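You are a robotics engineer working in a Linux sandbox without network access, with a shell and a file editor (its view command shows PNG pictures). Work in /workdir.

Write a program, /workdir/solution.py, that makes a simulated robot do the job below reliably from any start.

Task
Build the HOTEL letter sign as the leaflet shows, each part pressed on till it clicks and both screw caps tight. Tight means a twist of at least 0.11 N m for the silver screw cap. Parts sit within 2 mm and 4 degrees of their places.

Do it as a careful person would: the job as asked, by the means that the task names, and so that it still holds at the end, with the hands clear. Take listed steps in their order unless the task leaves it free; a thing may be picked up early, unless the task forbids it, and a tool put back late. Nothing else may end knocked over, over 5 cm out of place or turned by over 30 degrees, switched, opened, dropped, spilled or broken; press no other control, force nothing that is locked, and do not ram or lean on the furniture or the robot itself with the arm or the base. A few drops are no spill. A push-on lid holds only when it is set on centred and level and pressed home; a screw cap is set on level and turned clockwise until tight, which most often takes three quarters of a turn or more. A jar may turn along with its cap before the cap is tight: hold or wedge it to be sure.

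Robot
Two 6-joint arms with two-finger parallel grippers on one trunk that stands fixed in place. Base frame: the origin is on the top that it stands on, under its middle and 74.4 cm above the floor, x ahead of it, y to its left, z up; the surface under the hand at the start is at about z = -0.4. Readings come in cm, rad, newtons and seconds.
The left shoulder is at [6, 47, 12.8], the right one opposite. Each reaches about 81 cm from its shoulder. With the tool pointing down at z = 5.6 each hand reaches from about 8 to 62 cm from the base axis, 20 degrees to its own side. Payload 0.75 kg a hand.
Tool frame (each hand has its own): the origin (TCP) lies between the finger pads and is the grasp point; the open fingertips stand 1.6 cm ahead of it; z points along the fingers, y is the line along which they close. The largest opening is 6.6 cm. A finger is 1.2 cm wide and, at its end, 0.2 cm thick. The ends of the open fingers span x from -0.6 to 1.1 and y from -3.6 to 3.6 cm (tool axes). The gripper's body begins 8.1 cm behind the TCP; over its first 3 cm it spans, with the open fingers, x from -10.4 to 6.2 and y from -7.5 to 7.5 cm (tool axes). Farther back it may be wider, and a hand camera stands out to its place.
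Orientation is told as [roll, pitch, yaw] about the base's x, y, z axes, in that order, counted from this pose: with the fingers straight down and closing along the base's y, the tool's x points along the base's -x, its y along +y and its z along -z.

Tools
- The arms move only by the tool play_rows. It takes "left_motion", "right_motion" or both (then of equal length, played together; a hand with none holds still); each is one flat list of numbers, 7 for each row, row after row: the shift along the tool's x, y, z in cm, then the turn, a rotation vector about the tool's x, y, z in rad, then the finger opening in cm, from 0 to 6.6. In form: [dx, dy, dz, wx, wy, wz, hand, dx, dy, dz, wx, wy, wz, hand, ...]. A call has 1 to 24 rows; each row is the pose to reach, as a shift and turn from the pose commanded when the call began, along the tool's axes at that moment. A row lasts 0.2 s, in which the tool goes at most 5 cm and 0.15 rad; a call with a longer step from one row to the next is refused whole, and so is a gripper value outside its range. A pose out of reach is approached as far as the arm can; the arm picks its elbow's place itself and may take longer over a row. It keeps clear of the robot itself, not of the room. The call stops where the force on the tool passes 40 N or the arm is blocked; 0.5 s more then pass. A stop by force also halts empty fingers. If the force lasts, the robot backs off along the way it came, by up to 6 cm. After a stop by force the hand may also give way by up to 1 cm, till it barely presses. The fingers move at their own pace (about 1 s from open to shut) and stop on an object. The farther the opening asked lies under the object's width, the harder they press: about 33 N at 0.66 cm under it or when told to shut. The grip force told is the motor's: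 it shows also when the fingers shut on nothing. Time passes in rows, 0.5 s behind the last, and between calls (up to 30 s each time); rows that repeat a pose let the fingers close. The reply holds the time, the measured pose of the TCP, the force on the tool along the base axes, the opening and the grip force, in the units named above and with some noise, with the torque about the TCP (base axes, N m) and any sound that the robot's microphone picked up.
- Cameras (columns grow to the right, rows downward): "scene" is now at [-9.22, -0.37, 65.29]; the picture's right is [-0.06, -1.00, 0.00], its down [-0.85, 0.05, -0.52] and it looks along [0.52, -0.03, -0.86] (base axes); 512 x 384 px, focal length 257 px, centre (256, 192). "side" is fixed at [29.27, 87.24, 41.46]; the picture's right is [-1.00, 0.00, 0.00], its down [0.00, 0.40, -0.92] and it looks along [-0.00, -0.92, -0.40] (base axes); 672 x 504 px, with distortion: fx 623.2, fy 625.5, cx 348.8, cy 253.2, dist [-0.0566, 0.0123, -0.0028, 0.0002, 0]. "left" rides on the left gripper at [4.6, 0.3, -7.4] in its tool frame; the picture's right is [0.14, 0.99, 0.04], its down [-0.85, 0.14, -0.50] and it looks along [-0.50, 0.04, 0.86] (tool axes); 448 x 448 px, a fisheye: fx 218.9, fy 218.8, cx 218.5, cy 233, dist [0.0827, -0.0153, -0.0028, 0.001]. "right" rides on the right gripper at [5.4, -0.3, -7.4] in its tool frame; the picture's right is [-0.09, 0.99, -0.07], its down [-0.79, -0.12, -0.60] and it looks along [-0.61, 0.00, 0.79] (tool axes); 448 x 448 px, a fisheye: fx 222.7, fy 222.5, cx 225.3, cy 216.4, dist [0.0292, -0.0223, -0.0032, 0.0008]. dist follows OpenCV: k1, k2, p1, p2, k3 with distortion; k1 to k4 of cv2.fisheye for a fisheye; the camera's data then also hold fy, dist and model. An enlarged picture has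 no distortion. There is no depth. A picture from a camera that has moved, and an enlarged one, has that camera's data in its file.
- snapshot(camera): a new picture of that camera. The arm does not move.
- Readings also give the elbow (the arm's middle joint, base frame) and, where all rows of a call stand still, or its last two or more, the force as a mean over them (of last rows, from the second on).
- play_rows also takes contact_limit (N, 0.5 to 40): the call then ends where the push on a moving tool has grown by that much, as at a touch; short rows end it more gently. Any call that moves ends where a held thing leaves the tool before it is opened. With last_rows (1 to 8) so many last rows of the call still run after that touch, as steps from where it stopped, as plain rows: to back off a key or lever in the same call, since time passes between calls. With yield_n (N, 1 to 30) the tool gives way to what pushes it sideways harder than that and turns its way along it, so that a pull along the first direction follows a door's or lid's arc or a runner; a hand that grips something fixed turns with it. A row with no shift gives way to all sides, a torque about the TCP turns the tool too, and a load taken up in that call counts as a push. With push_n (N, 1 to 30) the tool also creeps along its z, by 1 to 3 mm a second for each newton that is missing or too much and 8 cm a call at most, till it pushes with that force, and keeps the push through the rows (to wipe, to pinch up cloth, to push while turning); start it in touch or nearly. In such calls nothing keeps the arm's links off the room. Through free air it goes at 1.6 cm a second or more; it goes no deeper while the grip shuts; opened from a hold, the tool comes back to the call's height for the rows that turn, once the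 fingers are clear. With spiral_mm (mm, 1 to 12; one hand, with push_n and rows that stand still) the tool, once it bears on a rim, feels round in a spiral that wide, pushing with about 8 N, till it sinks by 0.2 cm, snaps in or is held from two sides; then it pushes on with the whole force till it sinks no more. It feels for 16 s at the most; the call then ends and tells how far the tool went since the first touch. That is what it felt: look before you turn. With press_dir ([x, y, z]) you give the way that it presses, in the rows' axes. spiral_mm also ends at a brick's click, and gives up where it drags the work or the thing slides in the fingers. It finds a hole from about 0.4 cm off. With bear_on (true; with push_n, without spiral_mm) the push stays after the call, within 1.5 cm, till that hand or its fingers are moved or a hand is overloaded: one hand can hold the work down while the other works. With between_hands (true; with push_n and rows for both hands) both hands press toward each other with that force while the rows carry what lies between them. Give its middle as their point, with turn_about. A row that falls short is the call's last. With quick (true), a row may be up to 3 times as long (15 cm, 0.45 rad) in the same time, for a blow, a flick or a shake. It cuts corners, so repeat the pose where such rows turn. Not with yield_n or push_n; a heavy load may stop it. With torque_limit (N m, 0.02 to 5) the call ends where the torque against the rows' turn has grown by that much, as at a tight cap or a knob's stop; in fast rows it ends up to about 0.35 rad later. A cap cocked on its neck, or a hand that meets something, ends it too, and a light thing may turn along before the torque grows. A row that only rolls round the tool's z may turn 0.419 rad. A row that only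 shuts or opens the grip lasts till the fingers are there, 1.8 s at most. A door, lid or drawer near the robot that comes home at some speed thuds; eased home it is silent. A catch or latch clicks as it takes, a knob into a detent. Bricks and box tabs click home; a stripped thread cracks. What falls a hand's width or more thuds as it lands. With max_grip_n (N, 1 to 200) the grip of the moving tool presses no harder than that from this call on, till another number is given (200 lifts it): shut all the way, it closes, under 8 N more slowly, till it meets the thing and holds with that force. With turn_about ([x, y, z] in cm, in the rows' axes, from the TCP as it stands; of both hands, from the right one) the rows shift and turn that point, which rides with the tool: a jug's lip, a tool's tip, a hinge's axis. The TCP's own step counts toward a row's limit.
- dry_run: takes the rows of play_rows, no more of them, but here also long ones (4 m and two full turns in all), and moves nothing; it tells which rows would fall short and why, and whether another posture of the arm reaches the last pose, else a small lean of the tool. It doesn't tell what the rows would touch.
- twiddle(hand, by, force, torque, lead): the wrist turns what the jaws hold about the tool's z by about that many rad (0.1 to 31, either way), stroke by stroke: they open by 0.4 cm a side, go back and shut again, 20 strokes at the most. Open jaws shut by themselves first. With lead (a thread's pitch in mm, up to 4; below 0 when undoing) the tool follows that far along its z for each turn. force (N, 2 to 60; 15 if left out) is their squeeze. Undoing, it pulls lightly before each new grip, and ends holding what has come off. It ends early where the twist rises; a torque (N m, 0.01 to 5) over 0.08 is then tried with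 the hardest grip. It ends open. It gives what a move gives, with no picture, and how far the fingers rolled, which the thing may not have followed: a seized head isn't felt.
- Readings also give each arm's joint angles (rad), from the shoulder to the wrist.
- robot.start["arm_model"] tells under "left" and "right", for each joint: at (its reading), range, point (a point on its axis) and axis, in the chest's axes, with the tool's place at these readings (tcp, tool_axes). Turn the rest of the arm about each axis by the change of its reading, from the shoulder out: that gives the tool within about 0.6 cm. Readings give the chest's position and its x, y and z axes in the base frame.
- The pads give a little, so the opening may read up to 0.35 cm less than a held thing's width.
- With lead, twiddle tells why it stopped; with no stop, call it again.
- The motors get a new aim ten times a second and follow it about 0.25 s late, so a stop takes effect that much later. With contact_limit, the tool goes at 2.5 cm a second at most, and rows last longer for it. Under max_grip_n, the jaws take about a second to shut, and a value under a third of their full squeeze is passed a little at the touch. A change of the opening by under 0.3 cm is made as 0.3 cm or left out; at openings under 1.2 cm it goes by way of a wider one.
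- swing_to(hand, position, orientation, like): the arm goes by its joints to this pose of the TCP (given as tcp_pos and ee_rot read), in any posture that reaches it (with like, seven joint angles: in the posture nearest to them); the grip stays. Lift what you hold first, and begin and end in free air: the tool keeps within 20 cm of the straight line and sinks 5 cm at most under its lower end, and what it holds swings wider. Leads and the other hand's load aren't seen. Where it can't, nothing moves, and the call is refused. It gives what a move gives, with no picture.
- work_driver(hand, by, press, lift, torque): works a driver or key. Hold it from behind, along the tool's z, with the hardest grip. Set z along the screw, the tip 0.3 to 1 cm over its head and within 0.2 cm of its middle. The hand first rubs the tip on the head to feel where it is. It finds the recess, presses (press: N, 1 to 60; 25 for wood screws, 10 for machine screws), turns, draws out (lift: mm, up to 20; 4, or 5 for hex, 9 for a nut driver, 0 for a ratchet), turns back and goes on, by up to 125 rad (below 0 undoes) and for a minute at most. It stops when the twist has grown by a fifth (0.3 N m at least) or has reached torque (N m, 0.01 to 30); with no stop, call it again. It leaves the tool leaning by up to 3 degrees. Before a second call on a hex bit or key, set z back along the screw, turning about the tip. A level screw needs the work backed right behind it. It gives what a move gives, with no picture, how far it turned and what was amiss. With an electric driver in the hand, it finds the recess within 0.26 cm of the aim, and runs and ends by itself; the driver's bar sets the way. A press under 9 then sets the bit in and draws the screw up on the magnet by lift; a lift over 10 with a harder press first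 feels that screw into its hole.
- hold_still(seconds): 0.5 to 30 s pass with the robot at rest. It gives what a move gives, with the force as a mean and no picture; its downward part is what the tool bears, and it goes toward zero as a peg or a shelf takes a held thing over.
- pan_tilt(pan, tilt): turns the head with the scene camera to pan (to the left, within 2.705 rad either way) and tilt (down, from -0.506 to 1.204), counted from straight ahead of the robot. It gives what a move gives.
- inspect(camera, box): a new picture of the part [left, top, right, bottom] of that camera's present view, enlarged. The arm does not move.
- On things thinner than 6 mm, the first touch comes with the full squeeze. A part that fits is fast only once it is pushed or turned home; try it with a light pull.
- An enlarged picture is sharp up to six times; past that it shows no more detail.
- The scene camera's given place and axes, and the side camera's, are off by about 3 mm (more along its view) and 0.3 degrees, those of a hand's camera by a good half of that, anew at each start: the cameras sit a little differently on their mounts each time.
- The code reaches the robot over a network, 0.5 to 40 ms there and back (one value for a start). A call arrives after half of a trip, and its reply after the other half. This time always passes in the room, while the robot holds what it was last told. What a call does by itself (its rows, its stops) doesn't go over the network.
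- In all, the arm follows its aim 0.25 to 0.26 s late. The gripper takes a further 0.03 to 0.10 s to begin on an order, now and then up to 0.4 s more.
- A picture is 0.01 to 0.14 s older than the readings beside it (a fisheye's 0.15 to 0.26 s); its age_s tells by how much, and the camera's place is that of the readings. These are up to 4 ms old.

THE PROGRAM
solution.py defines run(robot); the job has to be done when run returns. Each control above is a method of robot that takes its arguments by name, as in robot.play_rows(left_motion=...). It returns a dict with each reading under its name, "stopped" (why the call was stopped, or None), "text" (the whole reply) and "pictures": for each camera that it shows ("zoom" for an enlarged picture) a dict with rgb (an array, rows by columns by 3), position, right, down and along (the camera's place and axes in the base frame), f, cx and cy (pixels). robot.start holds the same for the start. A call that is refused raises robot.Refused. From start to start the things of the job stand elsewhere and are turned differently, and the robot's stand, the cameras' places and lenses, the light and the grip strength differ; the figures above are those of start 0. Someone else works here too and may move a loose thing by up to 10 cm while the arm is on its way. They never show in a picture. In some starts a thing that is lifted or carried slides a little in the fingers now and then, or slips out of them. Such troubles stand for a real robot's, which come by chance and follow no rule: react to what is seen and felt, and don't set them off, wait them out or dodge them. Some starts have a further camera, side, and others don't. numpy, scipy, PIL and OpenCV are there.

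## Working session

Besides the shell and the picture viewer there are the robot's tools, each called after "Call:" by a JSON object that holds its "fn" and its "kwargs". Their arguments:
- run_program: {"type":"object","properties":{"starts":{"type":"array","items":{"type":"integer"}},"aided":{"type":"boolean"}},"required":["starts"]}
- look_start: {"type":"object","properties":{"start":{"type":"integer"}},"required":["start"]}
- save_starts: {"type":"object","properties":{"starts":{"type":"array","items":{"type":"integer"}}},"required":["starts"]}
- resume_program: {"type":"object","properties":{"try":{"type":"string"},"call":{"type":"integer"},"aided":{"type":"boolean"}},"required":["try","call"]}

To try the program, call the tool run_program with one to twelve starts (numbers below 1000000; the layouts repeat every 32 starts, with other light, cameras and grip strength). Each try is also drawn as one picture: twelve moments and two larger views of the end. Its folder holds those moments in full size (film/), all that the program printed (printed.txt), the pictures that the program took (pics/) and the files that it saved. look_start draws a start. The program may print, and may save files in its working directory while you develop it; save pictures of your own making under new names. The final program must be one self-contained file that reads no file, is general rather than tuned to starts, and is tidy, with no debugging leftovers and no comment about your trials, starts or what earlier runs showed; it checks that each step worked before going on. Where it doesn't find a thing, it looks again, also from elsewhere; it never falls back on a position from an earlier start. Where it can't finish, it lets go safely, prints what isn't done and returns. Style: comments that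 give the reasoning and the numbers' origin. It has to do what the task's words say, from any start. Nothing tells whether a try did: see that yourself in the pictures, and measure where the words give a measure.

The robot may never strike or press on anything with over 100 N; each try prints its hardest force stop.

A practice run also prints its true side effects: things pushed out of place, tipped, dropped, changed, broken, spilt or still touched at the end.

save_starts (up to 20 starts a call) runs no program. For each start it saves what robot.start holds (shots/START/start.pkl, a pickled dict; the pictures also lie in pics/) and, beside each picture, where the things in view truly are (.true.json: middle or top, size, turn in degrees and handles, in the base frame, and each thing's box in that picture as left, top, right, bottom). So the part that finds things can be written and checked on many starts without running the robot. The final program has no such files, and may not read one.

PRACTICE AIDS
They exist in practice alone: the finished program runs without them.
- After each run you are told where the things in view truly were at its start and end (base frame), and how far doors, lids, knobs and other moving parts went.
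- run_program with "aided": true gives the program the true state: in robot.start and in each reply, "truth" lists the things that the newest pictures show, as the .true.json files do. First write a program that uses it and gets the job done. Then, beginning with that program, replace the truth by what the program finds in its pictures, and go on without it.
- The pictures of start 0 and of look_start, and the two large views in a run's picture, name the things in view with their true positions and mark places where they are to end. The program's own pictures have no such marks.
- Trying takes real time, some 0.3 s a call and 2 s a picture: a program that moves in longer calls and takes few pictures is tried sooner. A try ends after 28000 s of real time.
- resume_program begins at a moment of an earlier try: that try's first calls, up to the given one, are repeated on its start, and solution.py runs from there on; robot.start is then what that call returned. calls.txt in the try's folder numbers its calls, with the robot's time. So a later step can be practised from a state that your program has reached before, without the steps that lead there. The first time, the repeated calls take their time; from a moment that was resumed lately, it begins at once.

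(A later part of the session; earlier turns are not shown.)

View /workdir/runs/003_start0/film.png

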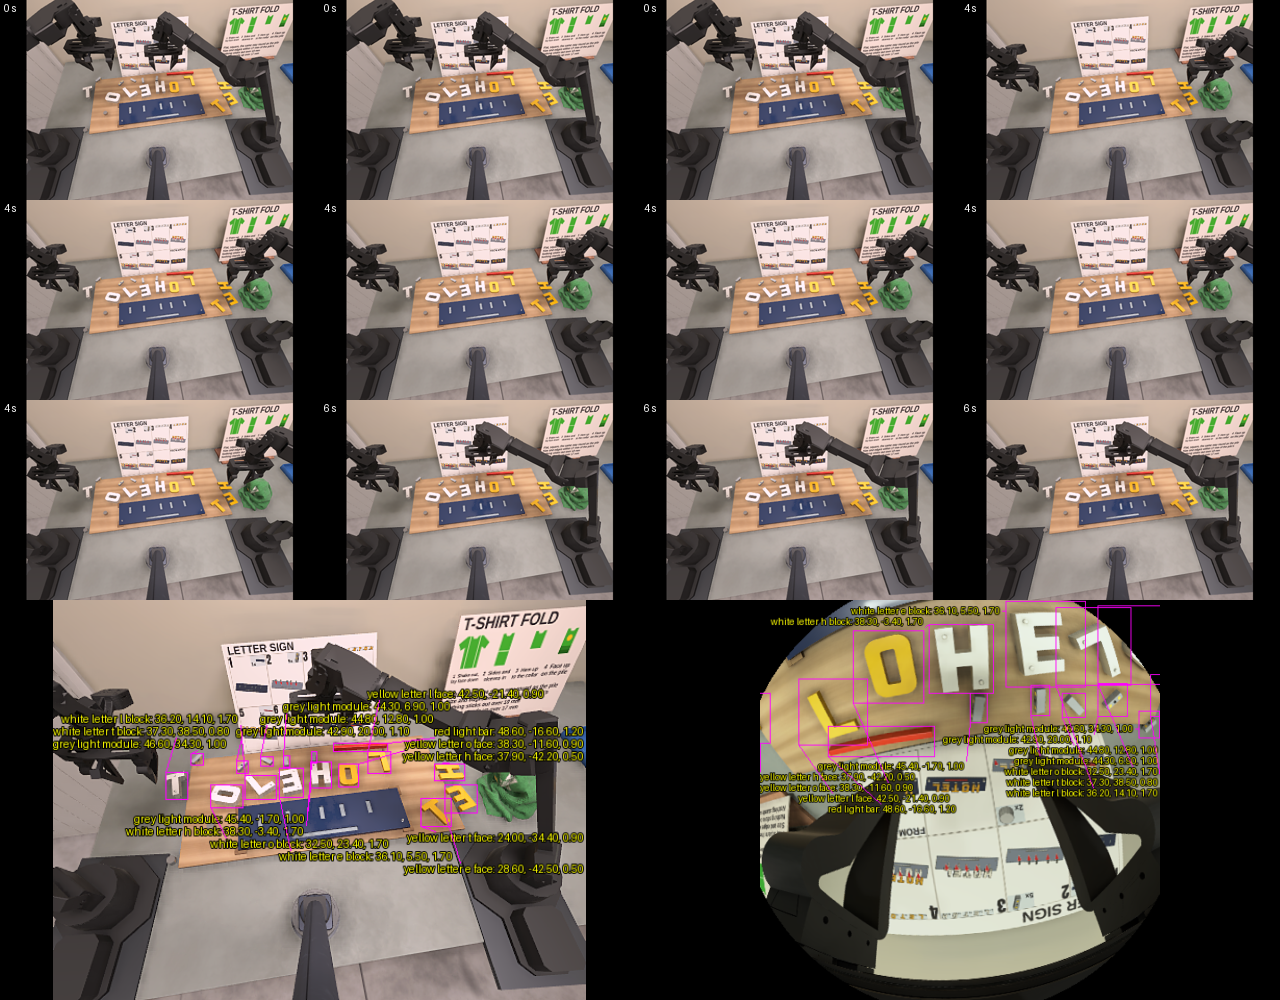

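```bash
cd /workdir; cat > mont.py <<'EOF'
#!/usr/bin/env python3
import sys,numpy as np,cv2,os
from PIL import Image
def mont(files,out,cols=3,scale=1.0):
    ims=[]
    for f in files:
        im=np.array(Image.open(f).convert('RGB')) if isinstance(f,str) else f
        if scale!=1: im=cv2.resize(im,None,fx=scale,fy=scale,interpolation=cv2.INTER_CUBIC if scale>1 else cv2.INTER_AREA)
        im=np.ascontiguousarray(im)
        if isinstance(f,str):
            t=os.path.basename(f)[:-4]
            cv2.putText(im,t,(3,14),0,0.5,(0,0,0),3); cv2.putText(im,t,(3,14),0,0.5,(255,255,0),1)
        ims.append(im)
    h=max(i.shape[0] for i in ims); w=max(i.shape[1] for i in ims)
    rows=(len(ims)+cols-1)//cols
    M=np.zeros((rows*h,min(cols,len(ims))*w,3),np.uint8)
    for k,i in enumerate(ims): M[k//cols*h:k//cols*h+i.shape[0],k%cols*w:k%cols*w+i.shape[1]]=i
    Image.fromarray(M).save(out)
if __name__=='__main__':
    mont(sys.argv[4:],sys.argv[1],int(sys.argv[2]),float(sys.argv[3]))
EOF
chmod +x mont.py; R=runs/003_start0/pics; ./mont.py v/a.png 2 1.5 $R/00[4-8]_zoom.png; ./mont.py v/b.png 2 1.5 $R/009_zoom.png $R/01[0-3]_zoom.png;  ./mont.py v/c.png 2 1 $R/01[4-9]_zoom.png
```

```text
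(no output)
```

View /workdir/v/a.png

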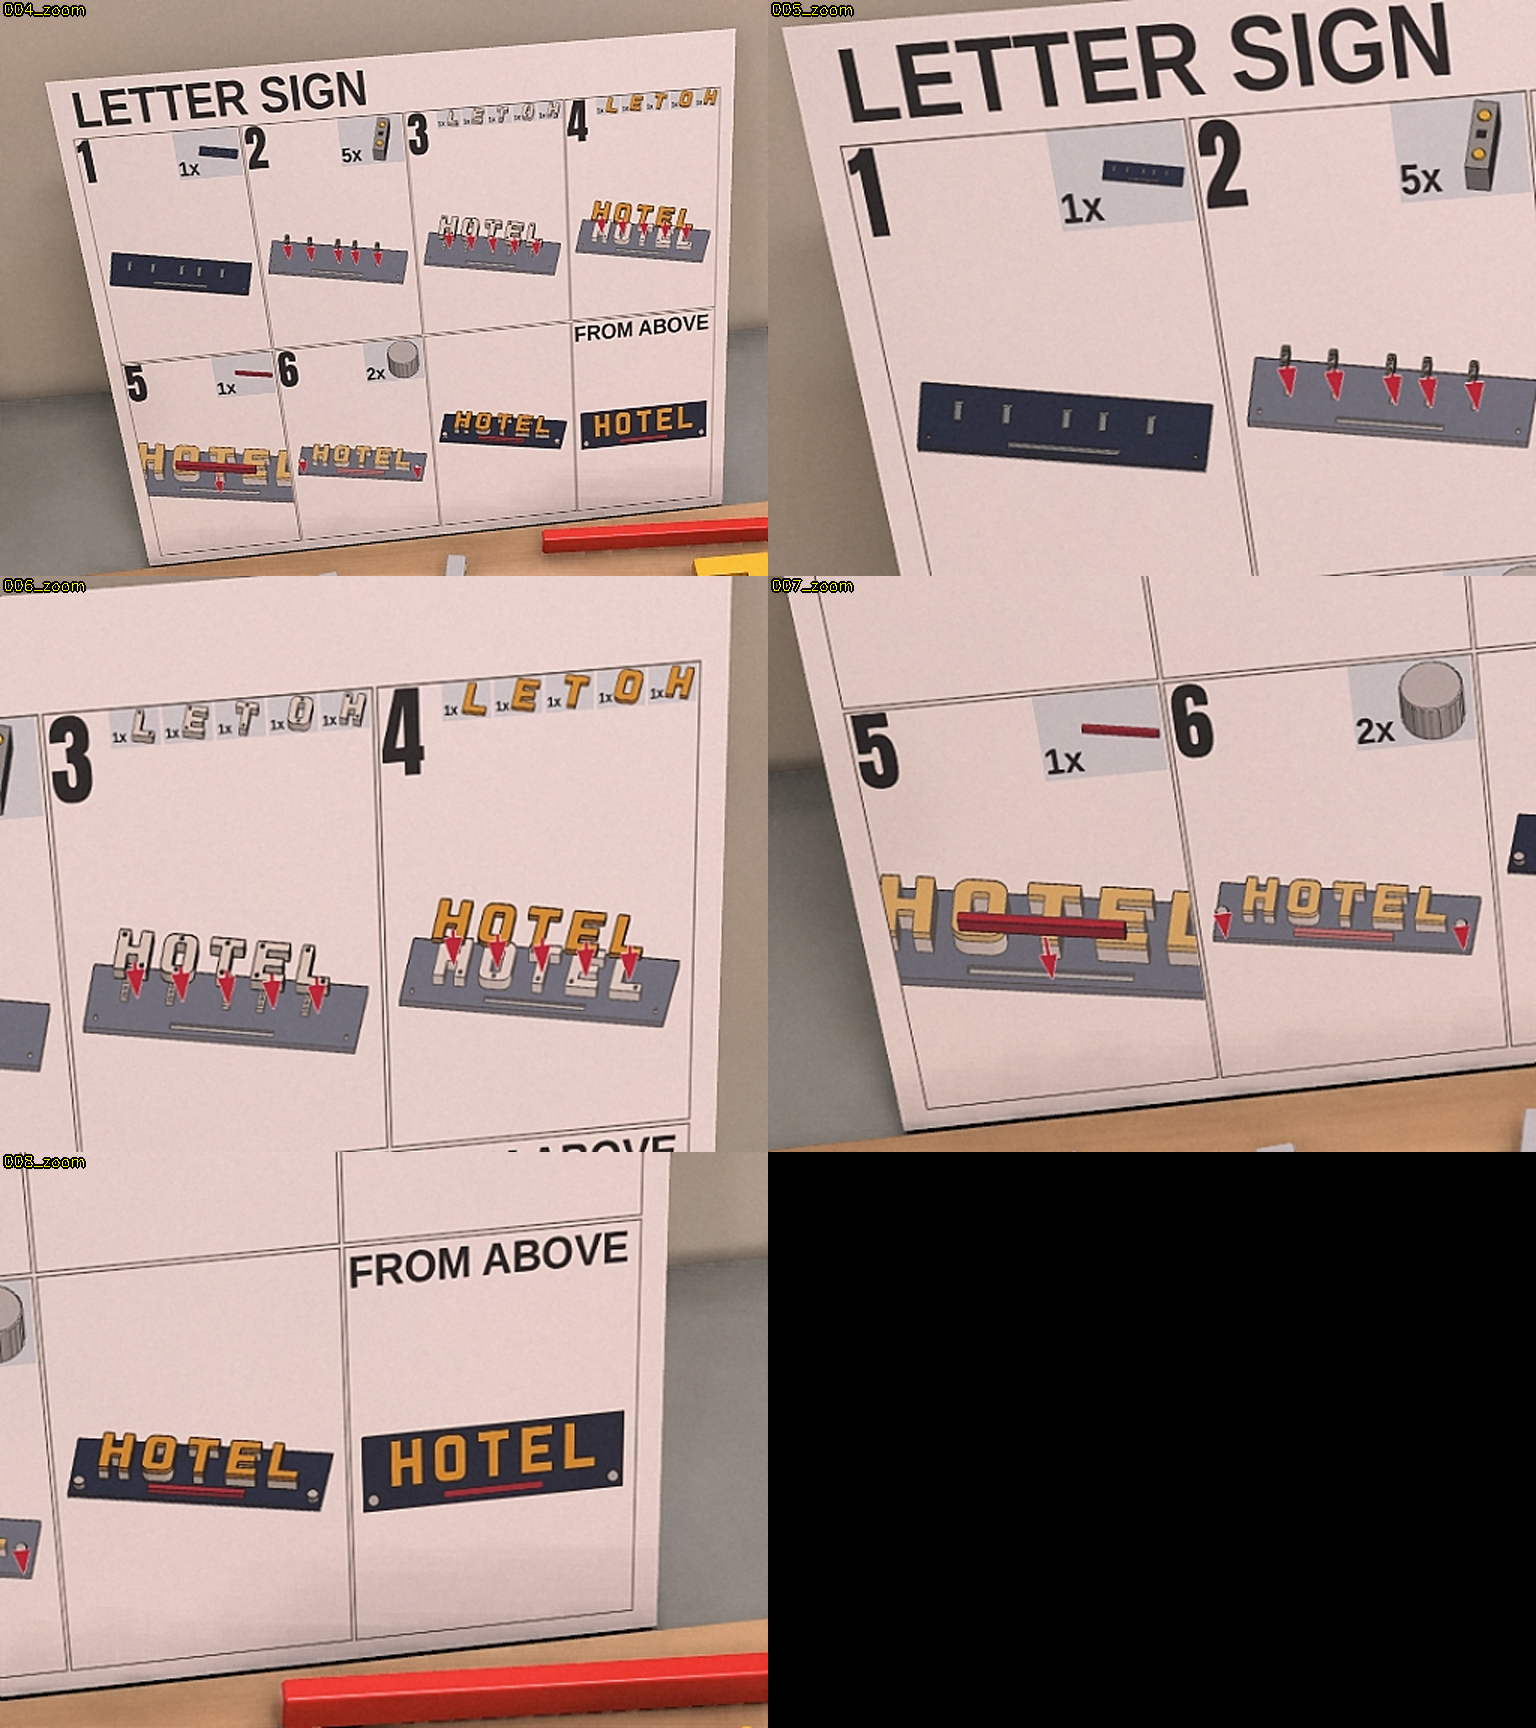

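View /workdir/v/b.png

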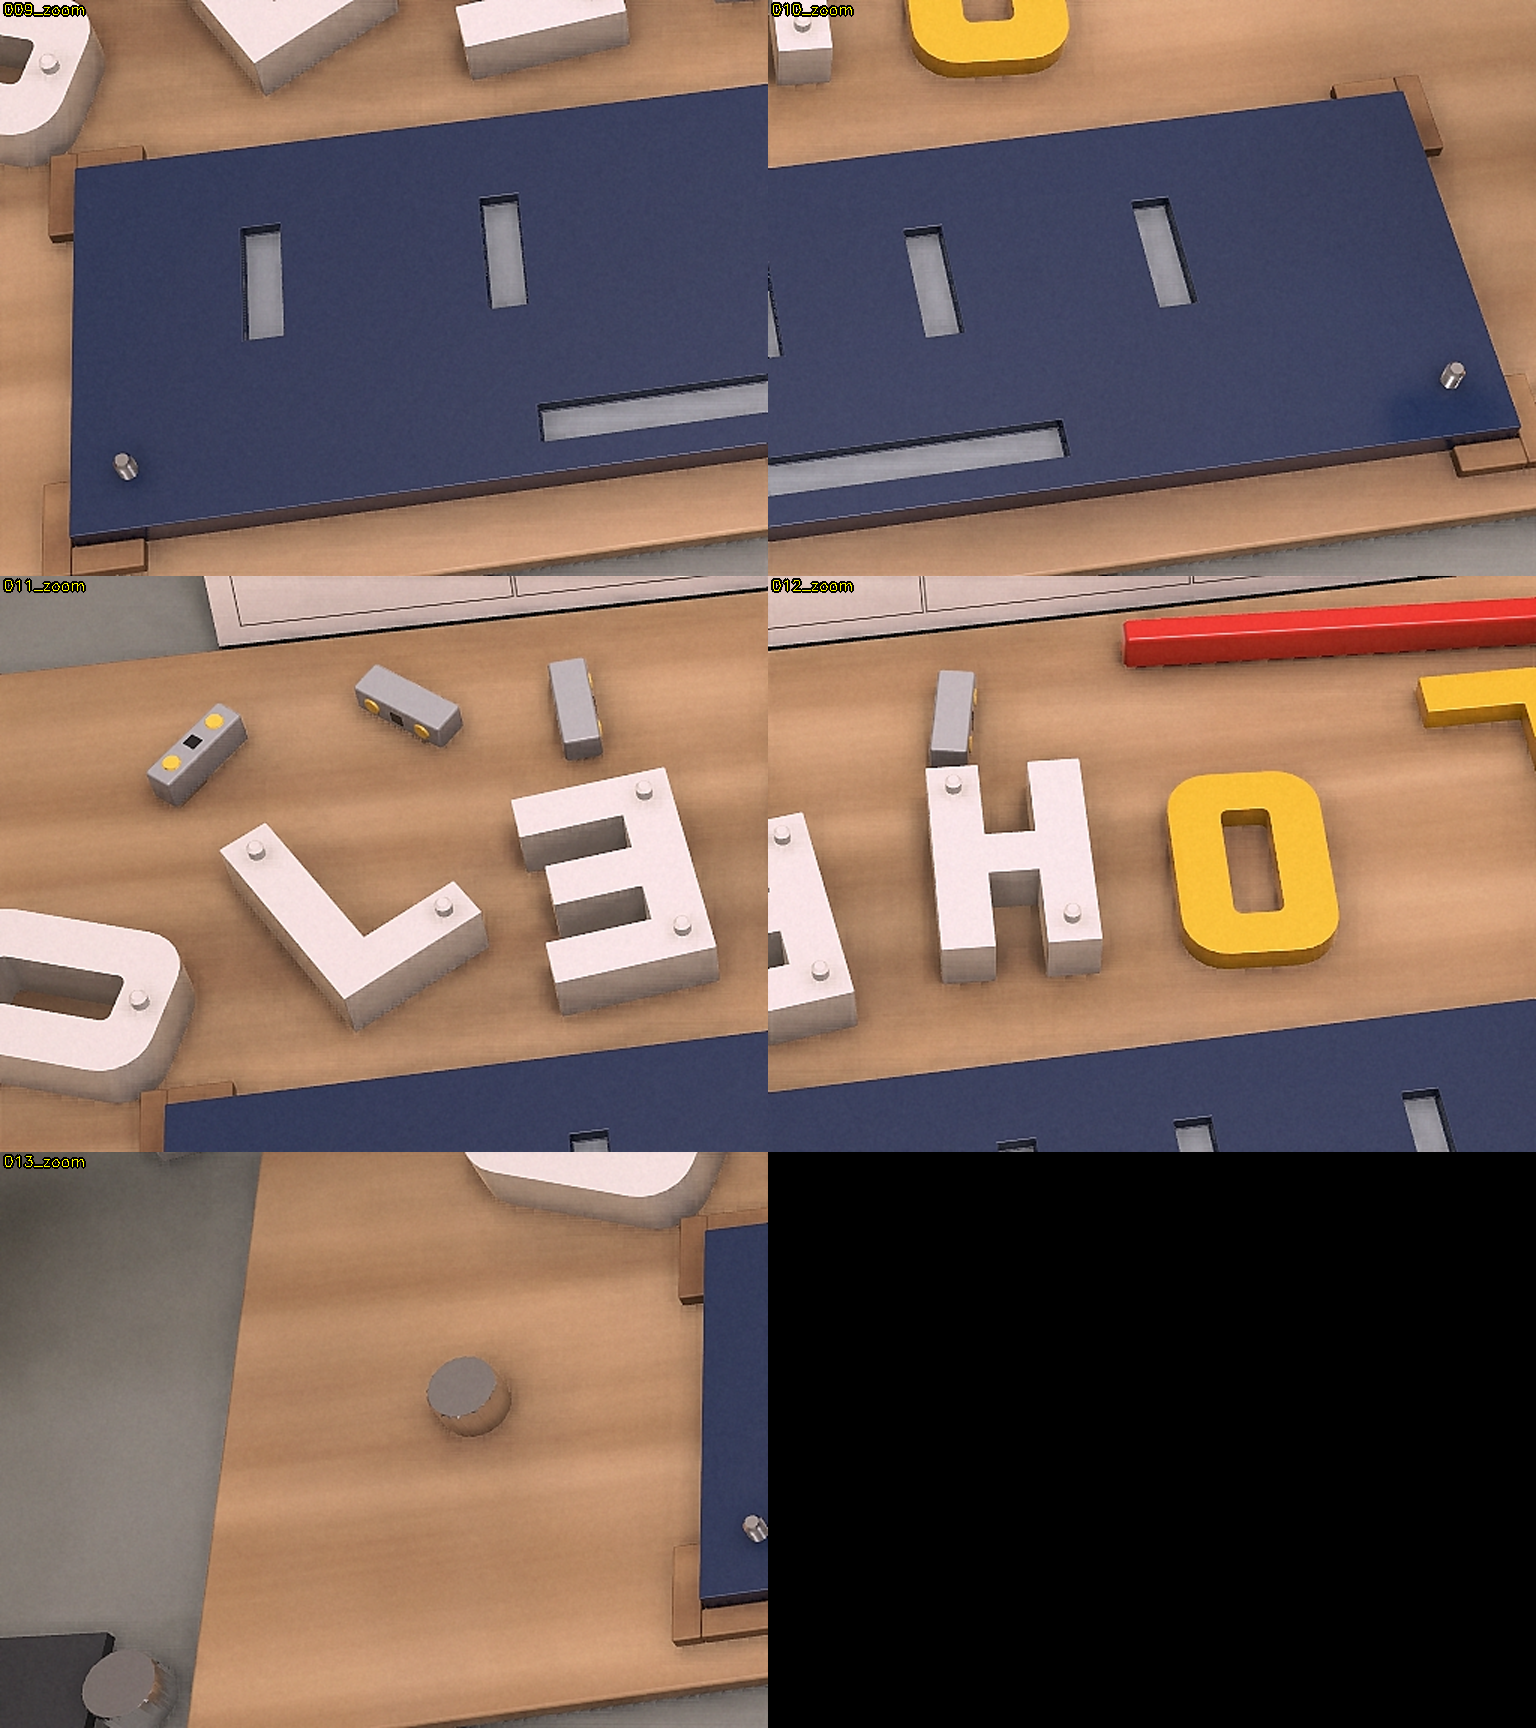

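View /workdir/v/c.png

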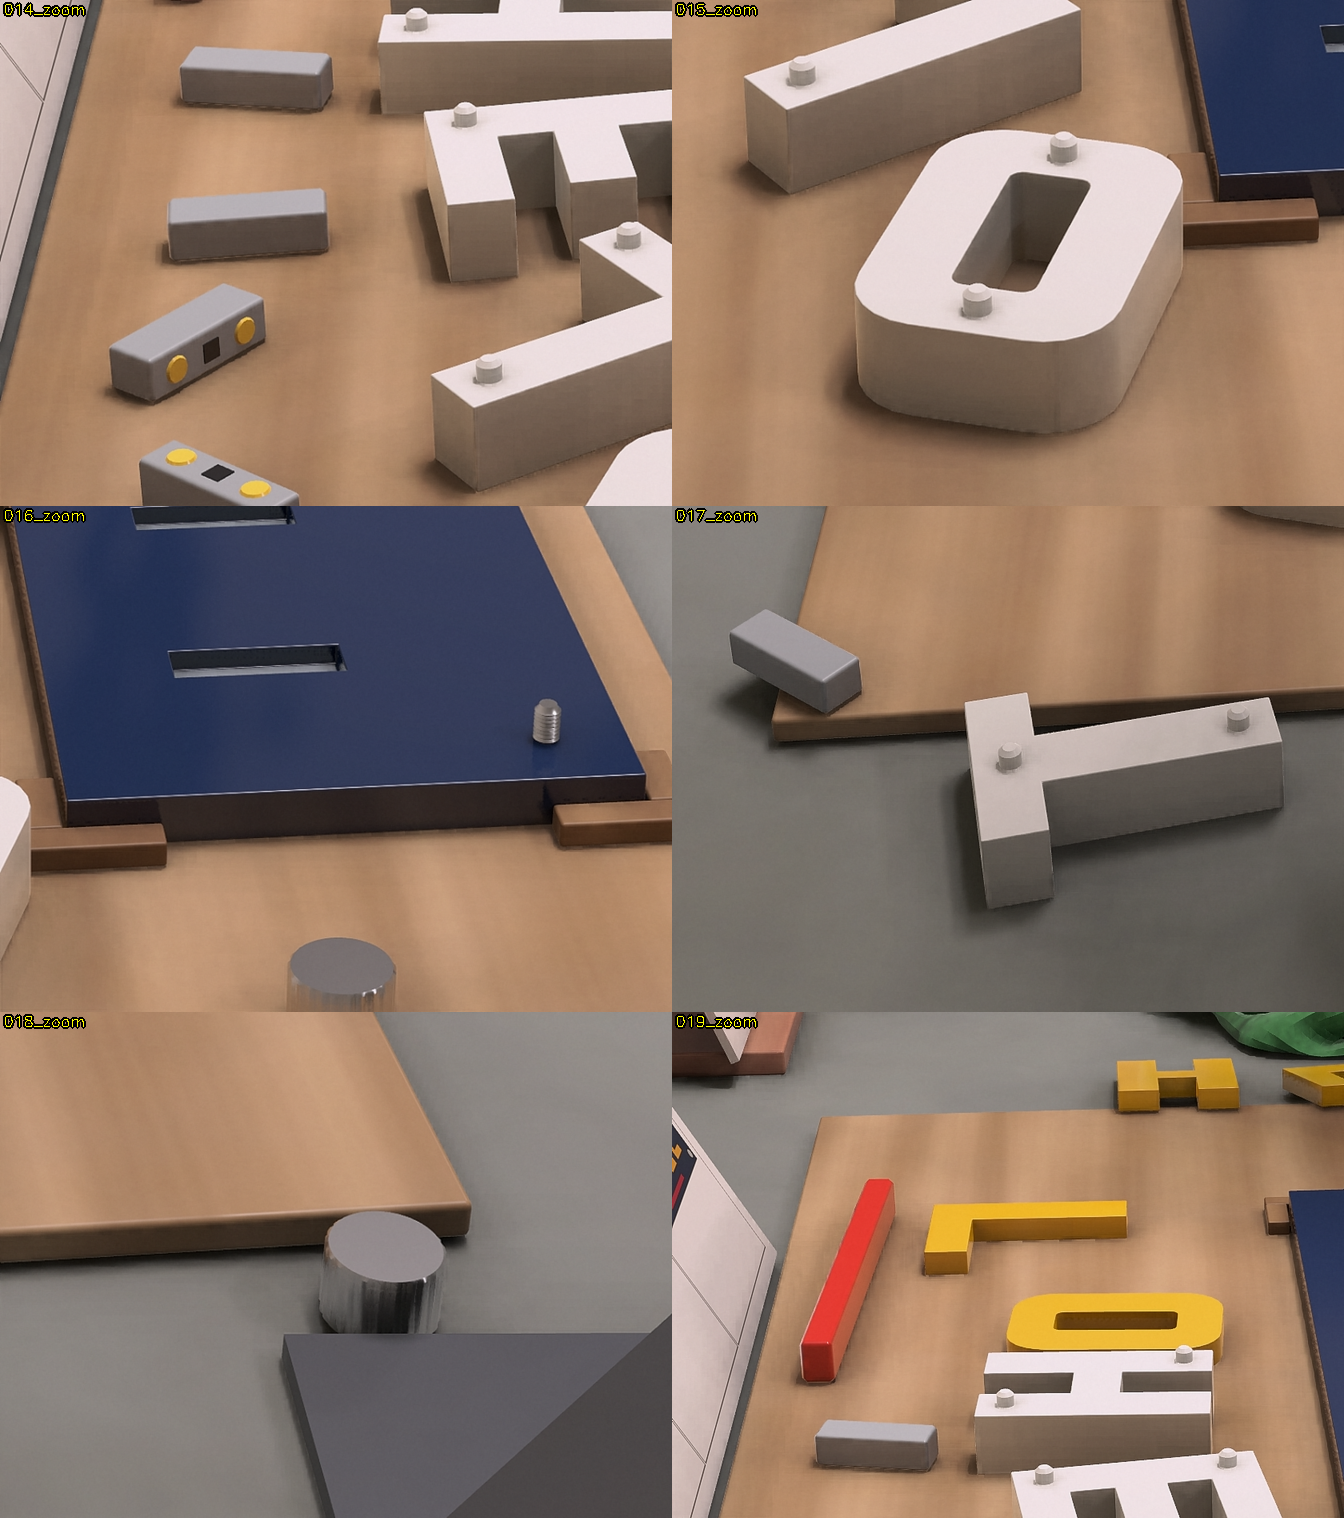

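```bash
cd /workdir; cat > stats.py <<'EOF'
import json,pickle,numpy as np,glob
for i in range(32):
    T={}
    s=pickle.load(open(f'shots/{i}/start.pkl','rb'))
    for f in glob.glob(f'shots/{i}/pics/*.true.json'):
        for t in json.load(open(f))['things']: T[(t['name'],tuple(t['centre']))]=t
    print(i,len(T),'f',s['pictures']['scene']['f'],s['pictures']['scene']['position'],s['pictures']['scene'].get('model'),s['pictures']['scene']['rgb'].shape,[ (c,p['f'],p.get('model')) for c,p in s['pictures'].items() if c!='scene'],s['head pan, tilt'])
    print('   mod',[(t['centre'],t['tilt']) for k,t in T.items() if 'module' in k[0]])
    print('   odd',[(k[0][-7:],t['centre'],t['tilt']) for k,t in T.items() if 'module' not in k[0] and (t['tilt']!=0 or 'bar' in k[0])], {tuple(t['size']) for t in T.values()})
EOF
python3 stats.py
```

```text
0 16 f 257.0 [-9.22 -0.37 65.29] None (384, 512, 3) [('right', 222.7, 'fisheye'), ('left', 218.9, 'fisheye'), ('side', 623.2, 'radial')] [-0.056, 1.028]
   mod [([46.6, 34.3, 1.0], 90), ([42.9, 20.0, 1.1], 0), ([44.8, 12.8, 1.0], 90), ([44.3, 6.9, 1.0], 90), ([45.4, -1.7, 1.0], 90)]
   odd [(' h face', [37.9, -42.2, 0.5], 7), (' e face', [28.6, -42.5, 0.5], 8), ('ght bar', [48.6, -16.6, 1.2], 0)] {(5.3, 7.6, 1.0), (17.1, 1.1, 1.6), (5.3, 7.6, 2.6), (1.1, 3.8, 1.4)}
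1 16 f 264.1 [-9.08 -1.19 65.53] None (384, 512, 3) [('right', 222.1, 'fisheye'), ('left', 235.6, 'fisheye'), ('side', 592.0, 'radial')] [-0.171, 0.991]
   mod [([50.1, 25.4, 1.0], 90), ([41.7, 15.7, 1.0], 90), ([46.6, 7.0, 1.0], 90), ([47.0, 13.5, 1.0], 90), ([49.9, -8.5, 1.0], 90)]
   odd [('ght bar', [51.2, -21.4, 1.0], 90)] {(17.3, 1.2, 1.6), (5.4, 7.7, 1.0), (5.4, 7.7, 2.6), (1.2, 3.8, 1.4)}
2 16 f 191.0 [-8.19 -0.81 66.64] None (384, 512, 3) [('right', 234.1, 'fisheye'), ('left', 239.7, 'fisheye'), ('side', 603.1, 'radial')] [-0.105, 0.843]
   mod [([49.6, 26.7, 0.9], 90), ([50.2, 19.0, 1.1], 0), ([53.0, 9.7, 0.9], 90), ([52.8, -0.3, 0.9], 90), ([51.7, -6.0, 0.9], 90)]
   odd [(' h face', [46.2, -42.9, 0.5], 9), ('ght bar', [51.9, -18.2, 1.2], 0)] {(16.6, 1.1, 1.6), (5.2, 7.4, 2.5), (1.1, 3.7, 1.3), (5.2, 7.4, 0.9)}
3 16 f 209.3 [-8.68  0.75 65.94] None (384, 512, 3) [('right', 211.4, 'fisheye'), ('left', 232.7, 'fisheye'), ('side', 566.7, 'radial')] [0.103, 0.934]
   mod [([51.7, 33.0, 0.8], 0), ([50.9, 20.5, 0.8], 0), ([50.6, 13.9, 0.8], 0), ([48.6, 6.7, 0.8], 0), ([49.7, 3.0, 0.8], 0)]
   odd [('ght bar', [47.6, -9.4, 0.7], 90)] {(5.3, 7.6, 0.9), (17.1, 1.1, 1.6), (5.3, 7.6, 2.6), (1.1, 3.8, 1.4)}
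4 16 f 236.4 [-8.41 -0.16 66.26] None (384, 512, 3) [('right', 232.8, 'fisheye'), ('left', 222.0, 'fisheye'), ('side', 647.0, 'radial')] [-0.021, 0.894]
   mod [([41.5, 19.1, 1.4], 0), ([50.5, 17.3, 1.4], 0), ([50.6, 12.3, 1.4], 0), ([50.3, 3.5, 1.4], 0), ([50.2, -0.5, 1.4], 0)]
   odd [(' h face', [46.1, -41.5, 1.0], 8), ('ght bar', [50.8, -18.3, 1.3], 90)] {(5.2, 7.4, 2.5), (1.1, 3.7, 1.3), (5.2, 7.4, 0.9), (16.7, 1.1, 1.6)}
5 16 f 239.9 [-8.42  0.31 66.25] None (384, 512, 3) [('right', 223.0, 'fisheye'), ('left', 207.8, 'fisheye'), ('side', 628.6, 'radial')] [0.04, 0.895]
   mod [([41.1, 40.1, 1.0], 90), ([50.9, 22.9, 1.1], 0), ([45.4, 18.5, 1.0], 90), ([48.8, 13.2, 1.1], 0), ([51.1, -0.1, 1.0], 90)]
   odd [('ght bar', [50.3, -12.5, 1.2], 0)] {(17.9, 1.2, 1.7), (1.2, 4.0, 1.4), (5.6, 7.9, 1.0), (5.6, 7.9, 2.7)}
6 16 f 232.4 [-9.77  0.14 64.74] None (384, 512, 3) [('right', 218.8, 'fisheye'), ('left', 231.7, 'fisheye'), ('side', 660.0, 'radial')] [0.023, 1.112]
   mod [([48.8, 32.0, 0.9], 90), ([49.7, 21.6, 1.0], 0), ([50.1, 10.7, 1.0], 0), ([47.4, 7.7, 0.9], 90), ([53.0, -6.0, 0.9], 90)]
   odd [('ght bar', [50.3, -19.7, 1.1], 0)] {(17.8, 1.2, 1.7), (1.2, 4.0, 1.4), (5.5, 7.9, 1.0), (5.5, 7.9, 2.7)}
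7 16 f 242.0 [-9.09 -0.31 65.42] None (384, 512, 3) [('right', 223.2, 'fisheye'), ('left', 217.9, 'fisheye'), ('side', 623.0, 'radial')] [-0.045, 1.009]
   mod [([53.5, 33.4, 1.2], 20), ([48.6, 21.5, 1.4], 0), ([49.9, 15.6, 1.4], 0), ([49.5, 6.8, 1.4], 0), ([47.6, 1.4, 1.4], 0)]
   odd [('t block', [55.9, 26.5, 1.7], 7), ('ght bar', [50.8, -17.1, 1.6], 0)] {(17.2, 1.1, 1.6), (5.4, 7.7, 1.0), (5.4, 7.7, 2.6), (1.1, 3.8, 1.4)}
8 16 f 244.4 [-8.92  1.16 65.72] None (384, 512, 3) [('right', 215.5, 'fisheye'), ('left', 236.2, 'fisheye'), ('side', 666.6, 'radial')] [0.162, 0.965]
   mod [([58.2, 50.6, 1.6], 0), ([56.0, 38.7, 1.6], 0), ([54.3, 32.8, 1.6], 0), ([55.4, 20.1, 1.6], 0), ([50.2, 17.9, 1.6], 0)]
   odd [('ght bar', [51.4, 1.4, 1.7], 0)] {(17.4, 1.2, 1.6), (5.4, 7.7, 1.0), (5.4, 7.7, 2.6), (1.2, 3.9, 1.4)}
9 16 f 244.4 [-9.75 -0.2  64.77] None (384, 512, 3) [('right', 233.5, 'fisheye'), ('left', 236.1, 'fisheye'), ('side', 628.0, 'radial')] [-0.031, 1.108]
   mod [([50.8, 19.0, 1.1], 90), ([44.9, 19.5, 1.1], 90), ([52.1, 12.6, 1.1], 90), ([50.4, 4.4, 1.1], 90), ([53.3, -3.9, 1.1], 90)]
   odd [('t block', [47.4, 36.1, 1.7], 11), ('ght bar', [50.4, -18.5, 1.3], 0)] {(5.3, 7.6, 0.9), (17.1, 1.1, 1.6), (5.3, 7.6, 2.6), (1.1, 3.8, 1.4)}
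10 16 f 229.6 [-9.18 -1.06 65.4 ] None (384, 512, 3) [('right', 205.9, 'fisheye'), ('left', 212.1, 'fisheye'), ('side', 646.4, 'radial')] [-0.154, 1.011]
   mod [([47.1, 33.2, 0.4], 90), ([48.0, 17.0, 1.3], 0), ([50.0, 6.3, 1.2], 90), ([48.4, -0.6, 1.3], 0), ([47.4, -8.7, 1.2], 90)]
   odd [('t block', [53.6, 22.1, 1.7], 11), (' h face', [44.3, -45.0, 0.8], 7), ('ght bar', [46.1, -24.1, 1.4], 0)] {(5.2, 7.4, 2.5), (1.1, 3.7, 1.3), (16.8, 1.1, 1.6), (5.2, 7.4, 0.9)}
11 16 f 252.3 [-9.96 -1.07 64.67] None (384, 512, 3) [('right', 216.2, 'fisheye'), ('left', 232.5, 'fisheye'), ('side', 652.7, 'radial')] [-0.176, 1.124]
   mod [([39.6, 31.6, 0.1], 90), ([50.1, 12.2, 1.1], 0), ([50.5, 7.2, 1.1], 0), ([51.5, -13.3, 0.9], 90), ([49.9, -5.5, 1.1], 0)]
   odd [('ght bar', [51.4, -25.5, 1.2], 0)] {(5.2, 7.5, 0.9), (1.1, 3.7, 1.3), (16.9, 1.1, 1.6), (5.2, 7.5, 2.5)}
12 16 f 192.1 [-8.6   0.88 66.06] None (384, 512, 3) [('right', 233.2, 'fisheye'), ('left', 226.8, 'fisheye'), ('side', 653.5, 'radial')] [0.117, 0.918]
   mod [([45.6, 40.6, 0.2], 90), ([45.4, 25.3, 1.2], 0), ([45.8, 17.1, 1.2], 0), ([49.4, 9.3, 1.2], 0), ([46.3, 1.8, 1.2], 0)]
   odd [(' t face', [41.7, -40.9, 0.5], 11), ('ght bar', [50.6, -12.9, 1.3], 0)] {(5.4, 7.8, 1.0), (17.4, 1.2, 1.6), (5.4, 7.8, 2.6), (1.2, 3.9, 1.4)}
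13 16 f 209.3 [-10.25  -1.25  64.44] None (384, 512, 3) [('right', 218.2, 'fisheye'), ('left', 210.7, 'fisheye'), ('side', 660.0, 'radial')] [-0.215, 1.161]
   mod [([44.7, 33.4, 0.5], 90), ([46.3, 16.6, 1.5], 0), ([50.1, -1.1, 1.4], 90), ([51.1, -14.2, 1.4], 90), ([48.9, -5.4, 1.4], 90)]
   odd [('t block', [33.4, 32.8, 1.7], 8), ('ght bar', [47.7, -22.9, 1.6], 0)] {(5.3, 7.6, 1.0), (17.1, 1.1, 1.6), (5.3, 7.6, 2.6), (1.1, 3.8, 1.4)}
14 16 f 265.3 [-9.06 -1.01 65.54] None (384, 512, 3) [('right', 238.7, 'fisheye'), ('left', 215.6, 'fisheye'), ('side', 647.0, 'radial')] [-0.145, 0.991]
   mod [([48.2, 31.8, 1.1], 0), ([46.9, 15.3, 1.1], 0), ([50.6, 6.3, 1.1], 0), ([48.4, 0.4, 1.1], 0), ([50.5, -5.4, 1.1], 0)]
   odd [(' e face', [34.2, -44.6, 0.6], 8), ('ght bar', [51.1, -20.7, 1.2], 0)] {(17.6, 1.2, 1.7), (5.5, 7.8, 2.6), (5.5, 7.8, 1.0), (1.2, 3.9, 1.4)}
15 16 f 255.5 [-8.85 -0.19 65.69] None (384, 512, 3) [('right', 226.6, 'fisheye'), ('left', 216.4, 'fisheye'), ('side', 634.2, 'radial')] [-0.026, 0.97]
   mod [([42.2, 31.5, 0.9], 0), ([45.6, 15.0, 0.9], 0), ([43.0, 12.7, 0.9], 0), ([43.7, -19.9, 0.9], 0), ([41.8, 18.1, 0.9], 0)]
   odd [('e block', [50.1, 25.0, 1.1], 9), (' e face', [30.7, -43.0, 0.4], 7), ('ght bar', [47.8, -17.3, 1.1], 0)] {(17.2, 1.1, 1.6), (5.4, 7.6, 1.0), (5.4, 7.6, 2.6), (1.1, 3.8, 1.4)}
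16 16 f 230.4 [-9.41 -0.77 65.13] None (384, 512, 3) [('right', 217.5, 'fisheye'), ('left', 236.1, 'fisheye'), ('side', 534.2, 'radial')] [-0.117, 1.052]
   mod [([48.9, 31.1, 1.4], 90), ([48.5, 16.7, 1.5], 0), ([46.3, 9.0, 1.4], 90), ([44.8, 18.1, 1.4], 90), ([51.5, 7.0, 1.4], 90)]
   odd [(' e face', [34.1, -43.6, 0.9], 7), ('ght bar', [51.4, -19.5, 1.6], 0)] {(5.3, 7.5, 0.9), (16.9, 1.1, 1.6), (1.1, 3.8, 1.4), (5.3, 7.5, 2.5)}
17 16 f 199.6 [-9.54 -1.6  65.14] None (384, 512, 3) [('right', 236.4, 'fisheye'), ('left', 223.0, 'fisheye'), ('side', 569.5, 'radial')] [-0.241, 1.049]
   mod [([47.2, 25.3, 1.1], 0), ([48.7, 17.3, 1.1], 0), ([48.0, 12.2, 1.1], 0), ([47.9, 5.3, 1.1], 0), ([49.7, -8.8, 1.1], 0)]
   odd [('t block', [42.8, 34.7, 1.3], 13), (' h face', [33.2, -45.1, 0.6], 7), ('ght bar', [48.3, -22.0, 1.2], 0)] {(17.4, 1.2, 1.6), (5.4, 7.7, 1.0), (5.4, 7.7, 2.6), (1.2, 3.9, 1.4)}
18 16 f 230.0 [-9.12  0.52 65.41] None (384, 512, 3) [('right', 229.2, 'fisheye'), ('left', 220.4, 'fisheye'), ('side', 666.6, 'radial')] [0.075, 1.011]
   mod [([38.2, 33.0, 1.0], 90), ([50.5, 24.0, 1.1], 0), ([50.9, 16.5, 1.0], 90), ([49.5, 7.0, 1.1], 0), ([52.4, -2.1, 1.0], 90)]
   odd [('e block', [37.4, 40.9, 1.3], 8), ('ght bar', [50.3, -15.5, 1.2], 0)] {(17.3, 1.2, 1.6), (5.4, 7.7, 1.0), (5.4, 7.7, 2.6), (1.2, 3.8, 1.4)}
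19 16 f 200.5 [-8.49  1.05 66.25] None (384, 512, 3) [('right', 223.0, 'fisheye'), ('left', 227.3, 'fisheye'), ('side', 653.5, 'radial')] [0.14, 0.894]
   mod [([43.7, 40.0, 0.6], 0), ([44.2, 22.4, 1.5], 0), ([47.8, 16.9, 1.5], 0), ([46.9, 5.1, 1.5], 0), ([49.7, -2.1, 1.5], 0)]
   odd [('e block', [51.0, 30.3, 2.0], 10), ('ght bar', [48.7, -15.8, 1.4], 90)] {(5.5, 7.9, 2.7), (17.7, 1.2, 1.7), (5.5, 7.9, 1.0), (1.2, 3.9, 1.4)}
20 16 f 261.5 [-9.77 -0.56 64.76] None (384, 512, 3) [('right', 218.5, 'fisheye'), ('left', 235.0, 'fisheye'), ('side', 654.0, 'radial')] [-0.089, 1.108]
   mod [([26.2, 37.1, 0.2], 0), ([41.2, 21.2, 1.0], 0), ([43.3, 12.2, 1.0], 0), ([44.8, 7.3, 1.0], 0), ([42.1, 16.6, 1.0], 0)]
   odd [(' t face', [42.3, -39.3, 0.6], 10), (' e face', [24.2, -42.1, 0.5], 7), ('ght bar', [45.8, -16.2, 0.9], 90)] {(17.2, 1.1, 1.6), (5.4, 7.6, 1.0), (5.4, 7.6, 2.6), (1.1, 3.8, 1.4)}
21 16 f 256.4 [-8.48 -0.93 66.24] None (384, 512, 3) [('right', 216.7, 'fisheye'), ('left', 221.6, 'fisheye'), ('side', 633.6, 'radial')] [-0.122, 0.895]
   mod [([35.1, 25.4, 1.3], 0), ([47.5, 16.6, 1.3], 0), ([45.9, 9.5, 1.3], 0), ([34.6, -22.4, 1.3], 0), ([46.2, -5.1, 1.3], 0)]
   odd [('t block', [50.0, 34.3, 1.4], 11), (' h face', [17.4, -37.5, 1.0], 15), (' e face', [46.2, -46.1, 0.8], 8), ('ght bar', [49.0, -20.4, 1.4], 0)] {(5.3, 7.6, 1.0), (17.1, 1.1, 1.6), (5.3, 7.6, 2.6), (1.1, 3.8, 1.4)}
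22 16 f 191.4 [-9.08  0.54 65.45] None (384, 512, 3) [('right', 227.6, 'fisheye'), ('left', 237.1, 'fisheye'), ('side', 646.3, 'radial')] [0.077, 1.005]
   mod [([43.2, 34.4, 0.8], 90), ([51.1, 11.6, 0.8], 90), ([50.4, 20.8, 0.8], 90), ([51.5, 6.8, 0.8], 90), ([50.3, 0.7, 1.0], 0)]
   odd [('t block', [43.6, 42.4, 1.0], 9), ('ght bar', [52.6, -15.7, 1.1], 0)] {(5.3, 7.5, 0.9), (16.9, 1.1, 1.6), (1.1, 3.8, 1.4), (5.3, 7.5, 2.5)}
23 16 f 261.4 [-8.61 -0.21 65.99] None (384, 512, 3) [('right', 219.4, 'fisheye'), ('left', 216.8, 'fisheye'), ('side', 644.8, 'radial')] [-0.028, 0.929]
   mod [([48.6, 27.4, 1.3], 90), ([47.2, 10.7, 1.3], 90), ([47.9, 16.5, 1.4], 0), ([46.3, 3.3, 1.3], 90), ([46.6, -3.5, 1.3], 90)]
   odd [('t block', [39.5, 38.5, 1.9], 13), ('ght bar', [48.2, -14.9, 1.5], 0)] {(17.5, 1.2, 1.7), (5.4, 7.8, 1.0), (5.4, 7.8, 2.6), (1.2, 3.9, 1.4)}
24 16 f 198.8 [-9.37 -1.78 65.36] None (384, 512, 3) [('right', 239.6, 'fisheye'), ('left', 205.3, 'fisheye'), ('side', 647.0, 'radial')] [-0.262, 1.018]
   mod [([51.0, 22.0, 0.6], 0), ([51.1, 18.6, 0.6], 0), ([49.0, 11.2, 0.6], 0), ([51.7, 4.8, 0.6], 0), ([51.1, -3.4, 0.6], 0)]
   odd [(' e face', [35.5, -43.4, 0.0], 10), ('ght bar', [51.8, -19.7, 0.5], 90)] {(5.2, 7.5, 0.9), (1.1, 3.7, 1.3), (16.9, 1.1, 1.6), (5.2, 7.5, 2.5)}
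25 16 f 254.4 [-8.73  0.73 65.88] None (384, 512, 3) [('right', 218.9, 'fisheye'), ('left', 218.7, 'fisheye'), ('side', 640.6, 'radial')] [0.099, 0.942]
   mod [([42.8, 34.1, 0.8], 0), ([46.7, 25.6, 0.8], 0), ([46.2, 16.5, 0.8], 0), ([44.5, 7.5, 0.8], 0), ([49.4, -3.3, 0.8], 0)]
   odd [('ght bar', [45.4, -11.1, 0.7], 90)] {(18.0, 1.2, 1.7), (5.6, 8.0, 1.0), (1.2, 4.0, 1.4), (5.6, 8.0, 2.7)}
26 16 f 229.6 [-9.46 -0.24 65.03] None (384, 512, 3) [('right', 232.4, 'fisheye'), ('left', 218.9, 'fisheye'), ('side', 647.0, 'radial')] [-0.037, 1.065]
   mod [([32.2, 23.7, 0.8], 90), ([44.1, 22.5, 0.9], 0), ([44.9, 17.9, 0.8], 90), ([46.2, 8.9, 0.8], 90), ([44.3, -2.0, 0.8], 90)]
   odd [('e block', [35.0, 39.2, 1.1], 7), (' t face', [48.4, -39.2, 0.2], 12), ('ght bar', [49.1, -15.3, 1.0], 0)] {(5.3, 7.6, 0.9), (17.1, 1.1, 1.6), (5.3, 7.6, 2.6), (1.1, 3.8, 1.4)}
27 16 f 224.1 [-8.45 -1.16 66.32] None (384, 512, 3) [('right', 229.1, 'fisheye'), ('left', 234.3, 'fisheye'), ('side', 647.0, 'radial')] [-0.152, 0.885]
   mod [([39.8, 30.8, 0.2], 90), ([48.7, 13.0, 1.2], 0), ([48.3, 6.4, 1.2], 0), ([50.7, -1.1, 1.2], 0), ([47.4, -13.3, 1.1], 90)]
   odd [('ght bar', [47.9, -23.2, 1.3], 0)] {(5.2, 7.4, 2.5), (1.1, 3.7, 1.3), (5.2, 7.4, 0.9), (16.7, 1.1, 1.6)}
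28 16 f 194.4 [-8.24 -0.22 66.5 ] None (384, 512, 3) [('right', 240.1, 'fisheye'), ('left', 224.5, 'fisheye'), ('side', 535.1, 'radial')] [-0.028, 0.862]
   mod [([46.9, 36.1, 1.1], 90), ([47.3, 31.1, 1.3], 0), ([49.2, 23.0, 1.1], 90), ([51.2, 8.9, 1.1], 90), ([49.6, 4.6, 1.1], 90)]
   odd [('e block', [45.5, 48.4, 1.5], 7), ('ght bar', [53.4, -10.6, 1.4], 0)] {(17.6, 1.2, 1.7), (5.5, 7.8, 2.6), (5.5, 7.8, 1.0), (1.2, 3.9, 1.4)}
29 16 f 194.4 [-8.74 -0.92 65.9 ] None (384, 512, 3) [('right', 239.9, 'fisheye'), ('left', 228.1, 'fisheye'), ('side', 643.0, 'radial')] [-0.127, 0.941]
   mod [([51.2, 34.0, 1.2], 90), ([48.3, 18.5, 1.2], 90), ([50.5, 12.4, 1.3], 0), ([48.5, 4.6, 1.2], 90), ([53.6, 2.4, 1.2], 90)]
   odd [('ght bar', [53.7, -17.5, 1.5], 0)] {(17.7, 1.2, 1.7), (5.5, 7.9, 1.0), (5.5, 7.9, 2.6), (1.2, 3.9, 1.4)}
30 16 f 191.4 [-8.3  -0.99 66.5 ] None (384, 512, 3) [('right', 236.2, 'fisheye'), ('left', 221.5, 'fisheye'), ('side', 591.6, 'radial')] [-0.127, 0.86]
   mod [([47.3, 32.6, 1.1], 0), ([45.7, 19.3, 1.1], 0), ([49.8, 10.4, 1.1], 0), ([51.3, -9.4, 1.1], 0), ([52.0, -3.2, 1.1], 0)]
   odd [('e block', [53.5, 25.7, 1.4], 9), ('ght bar', [50.6, -25.8, 1.0], 90)] {(5.5, 7.9, 2.7), (17.7, 1.2, 1.7), (5.5, 7.9, 1.0), (1.2, 3.9, 1.4)}
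31 16 f 201.2 [-8.03 -0.17 66.83] None (384, 512, 3) [('right', 239.9, 'fisheye'), ('left', 230.2, 'fisheye'), ('side', 660.0, 'radial')] [-0.021, 0.819]
   mod [([52.8, 28.3, 0.5], 0), ([45.7, 22.8, 1.4], 0), ([44.4, 12.5, 1.4], 0), ([45.8, 4.9, 1.4], 0), ([48.0, -4.6, 1.4], 0)]
   odd [(' e face', [17.6, -31.3, 1.1], 1), ('ght bar', [47.9, -16.5, 1.2], 90)] {(5.3, 7.6, 0.9), (17.1, 1.1, 1.6), (5.3, 7.6, 2.6), (1.1, 3.8, 1.4)}
```

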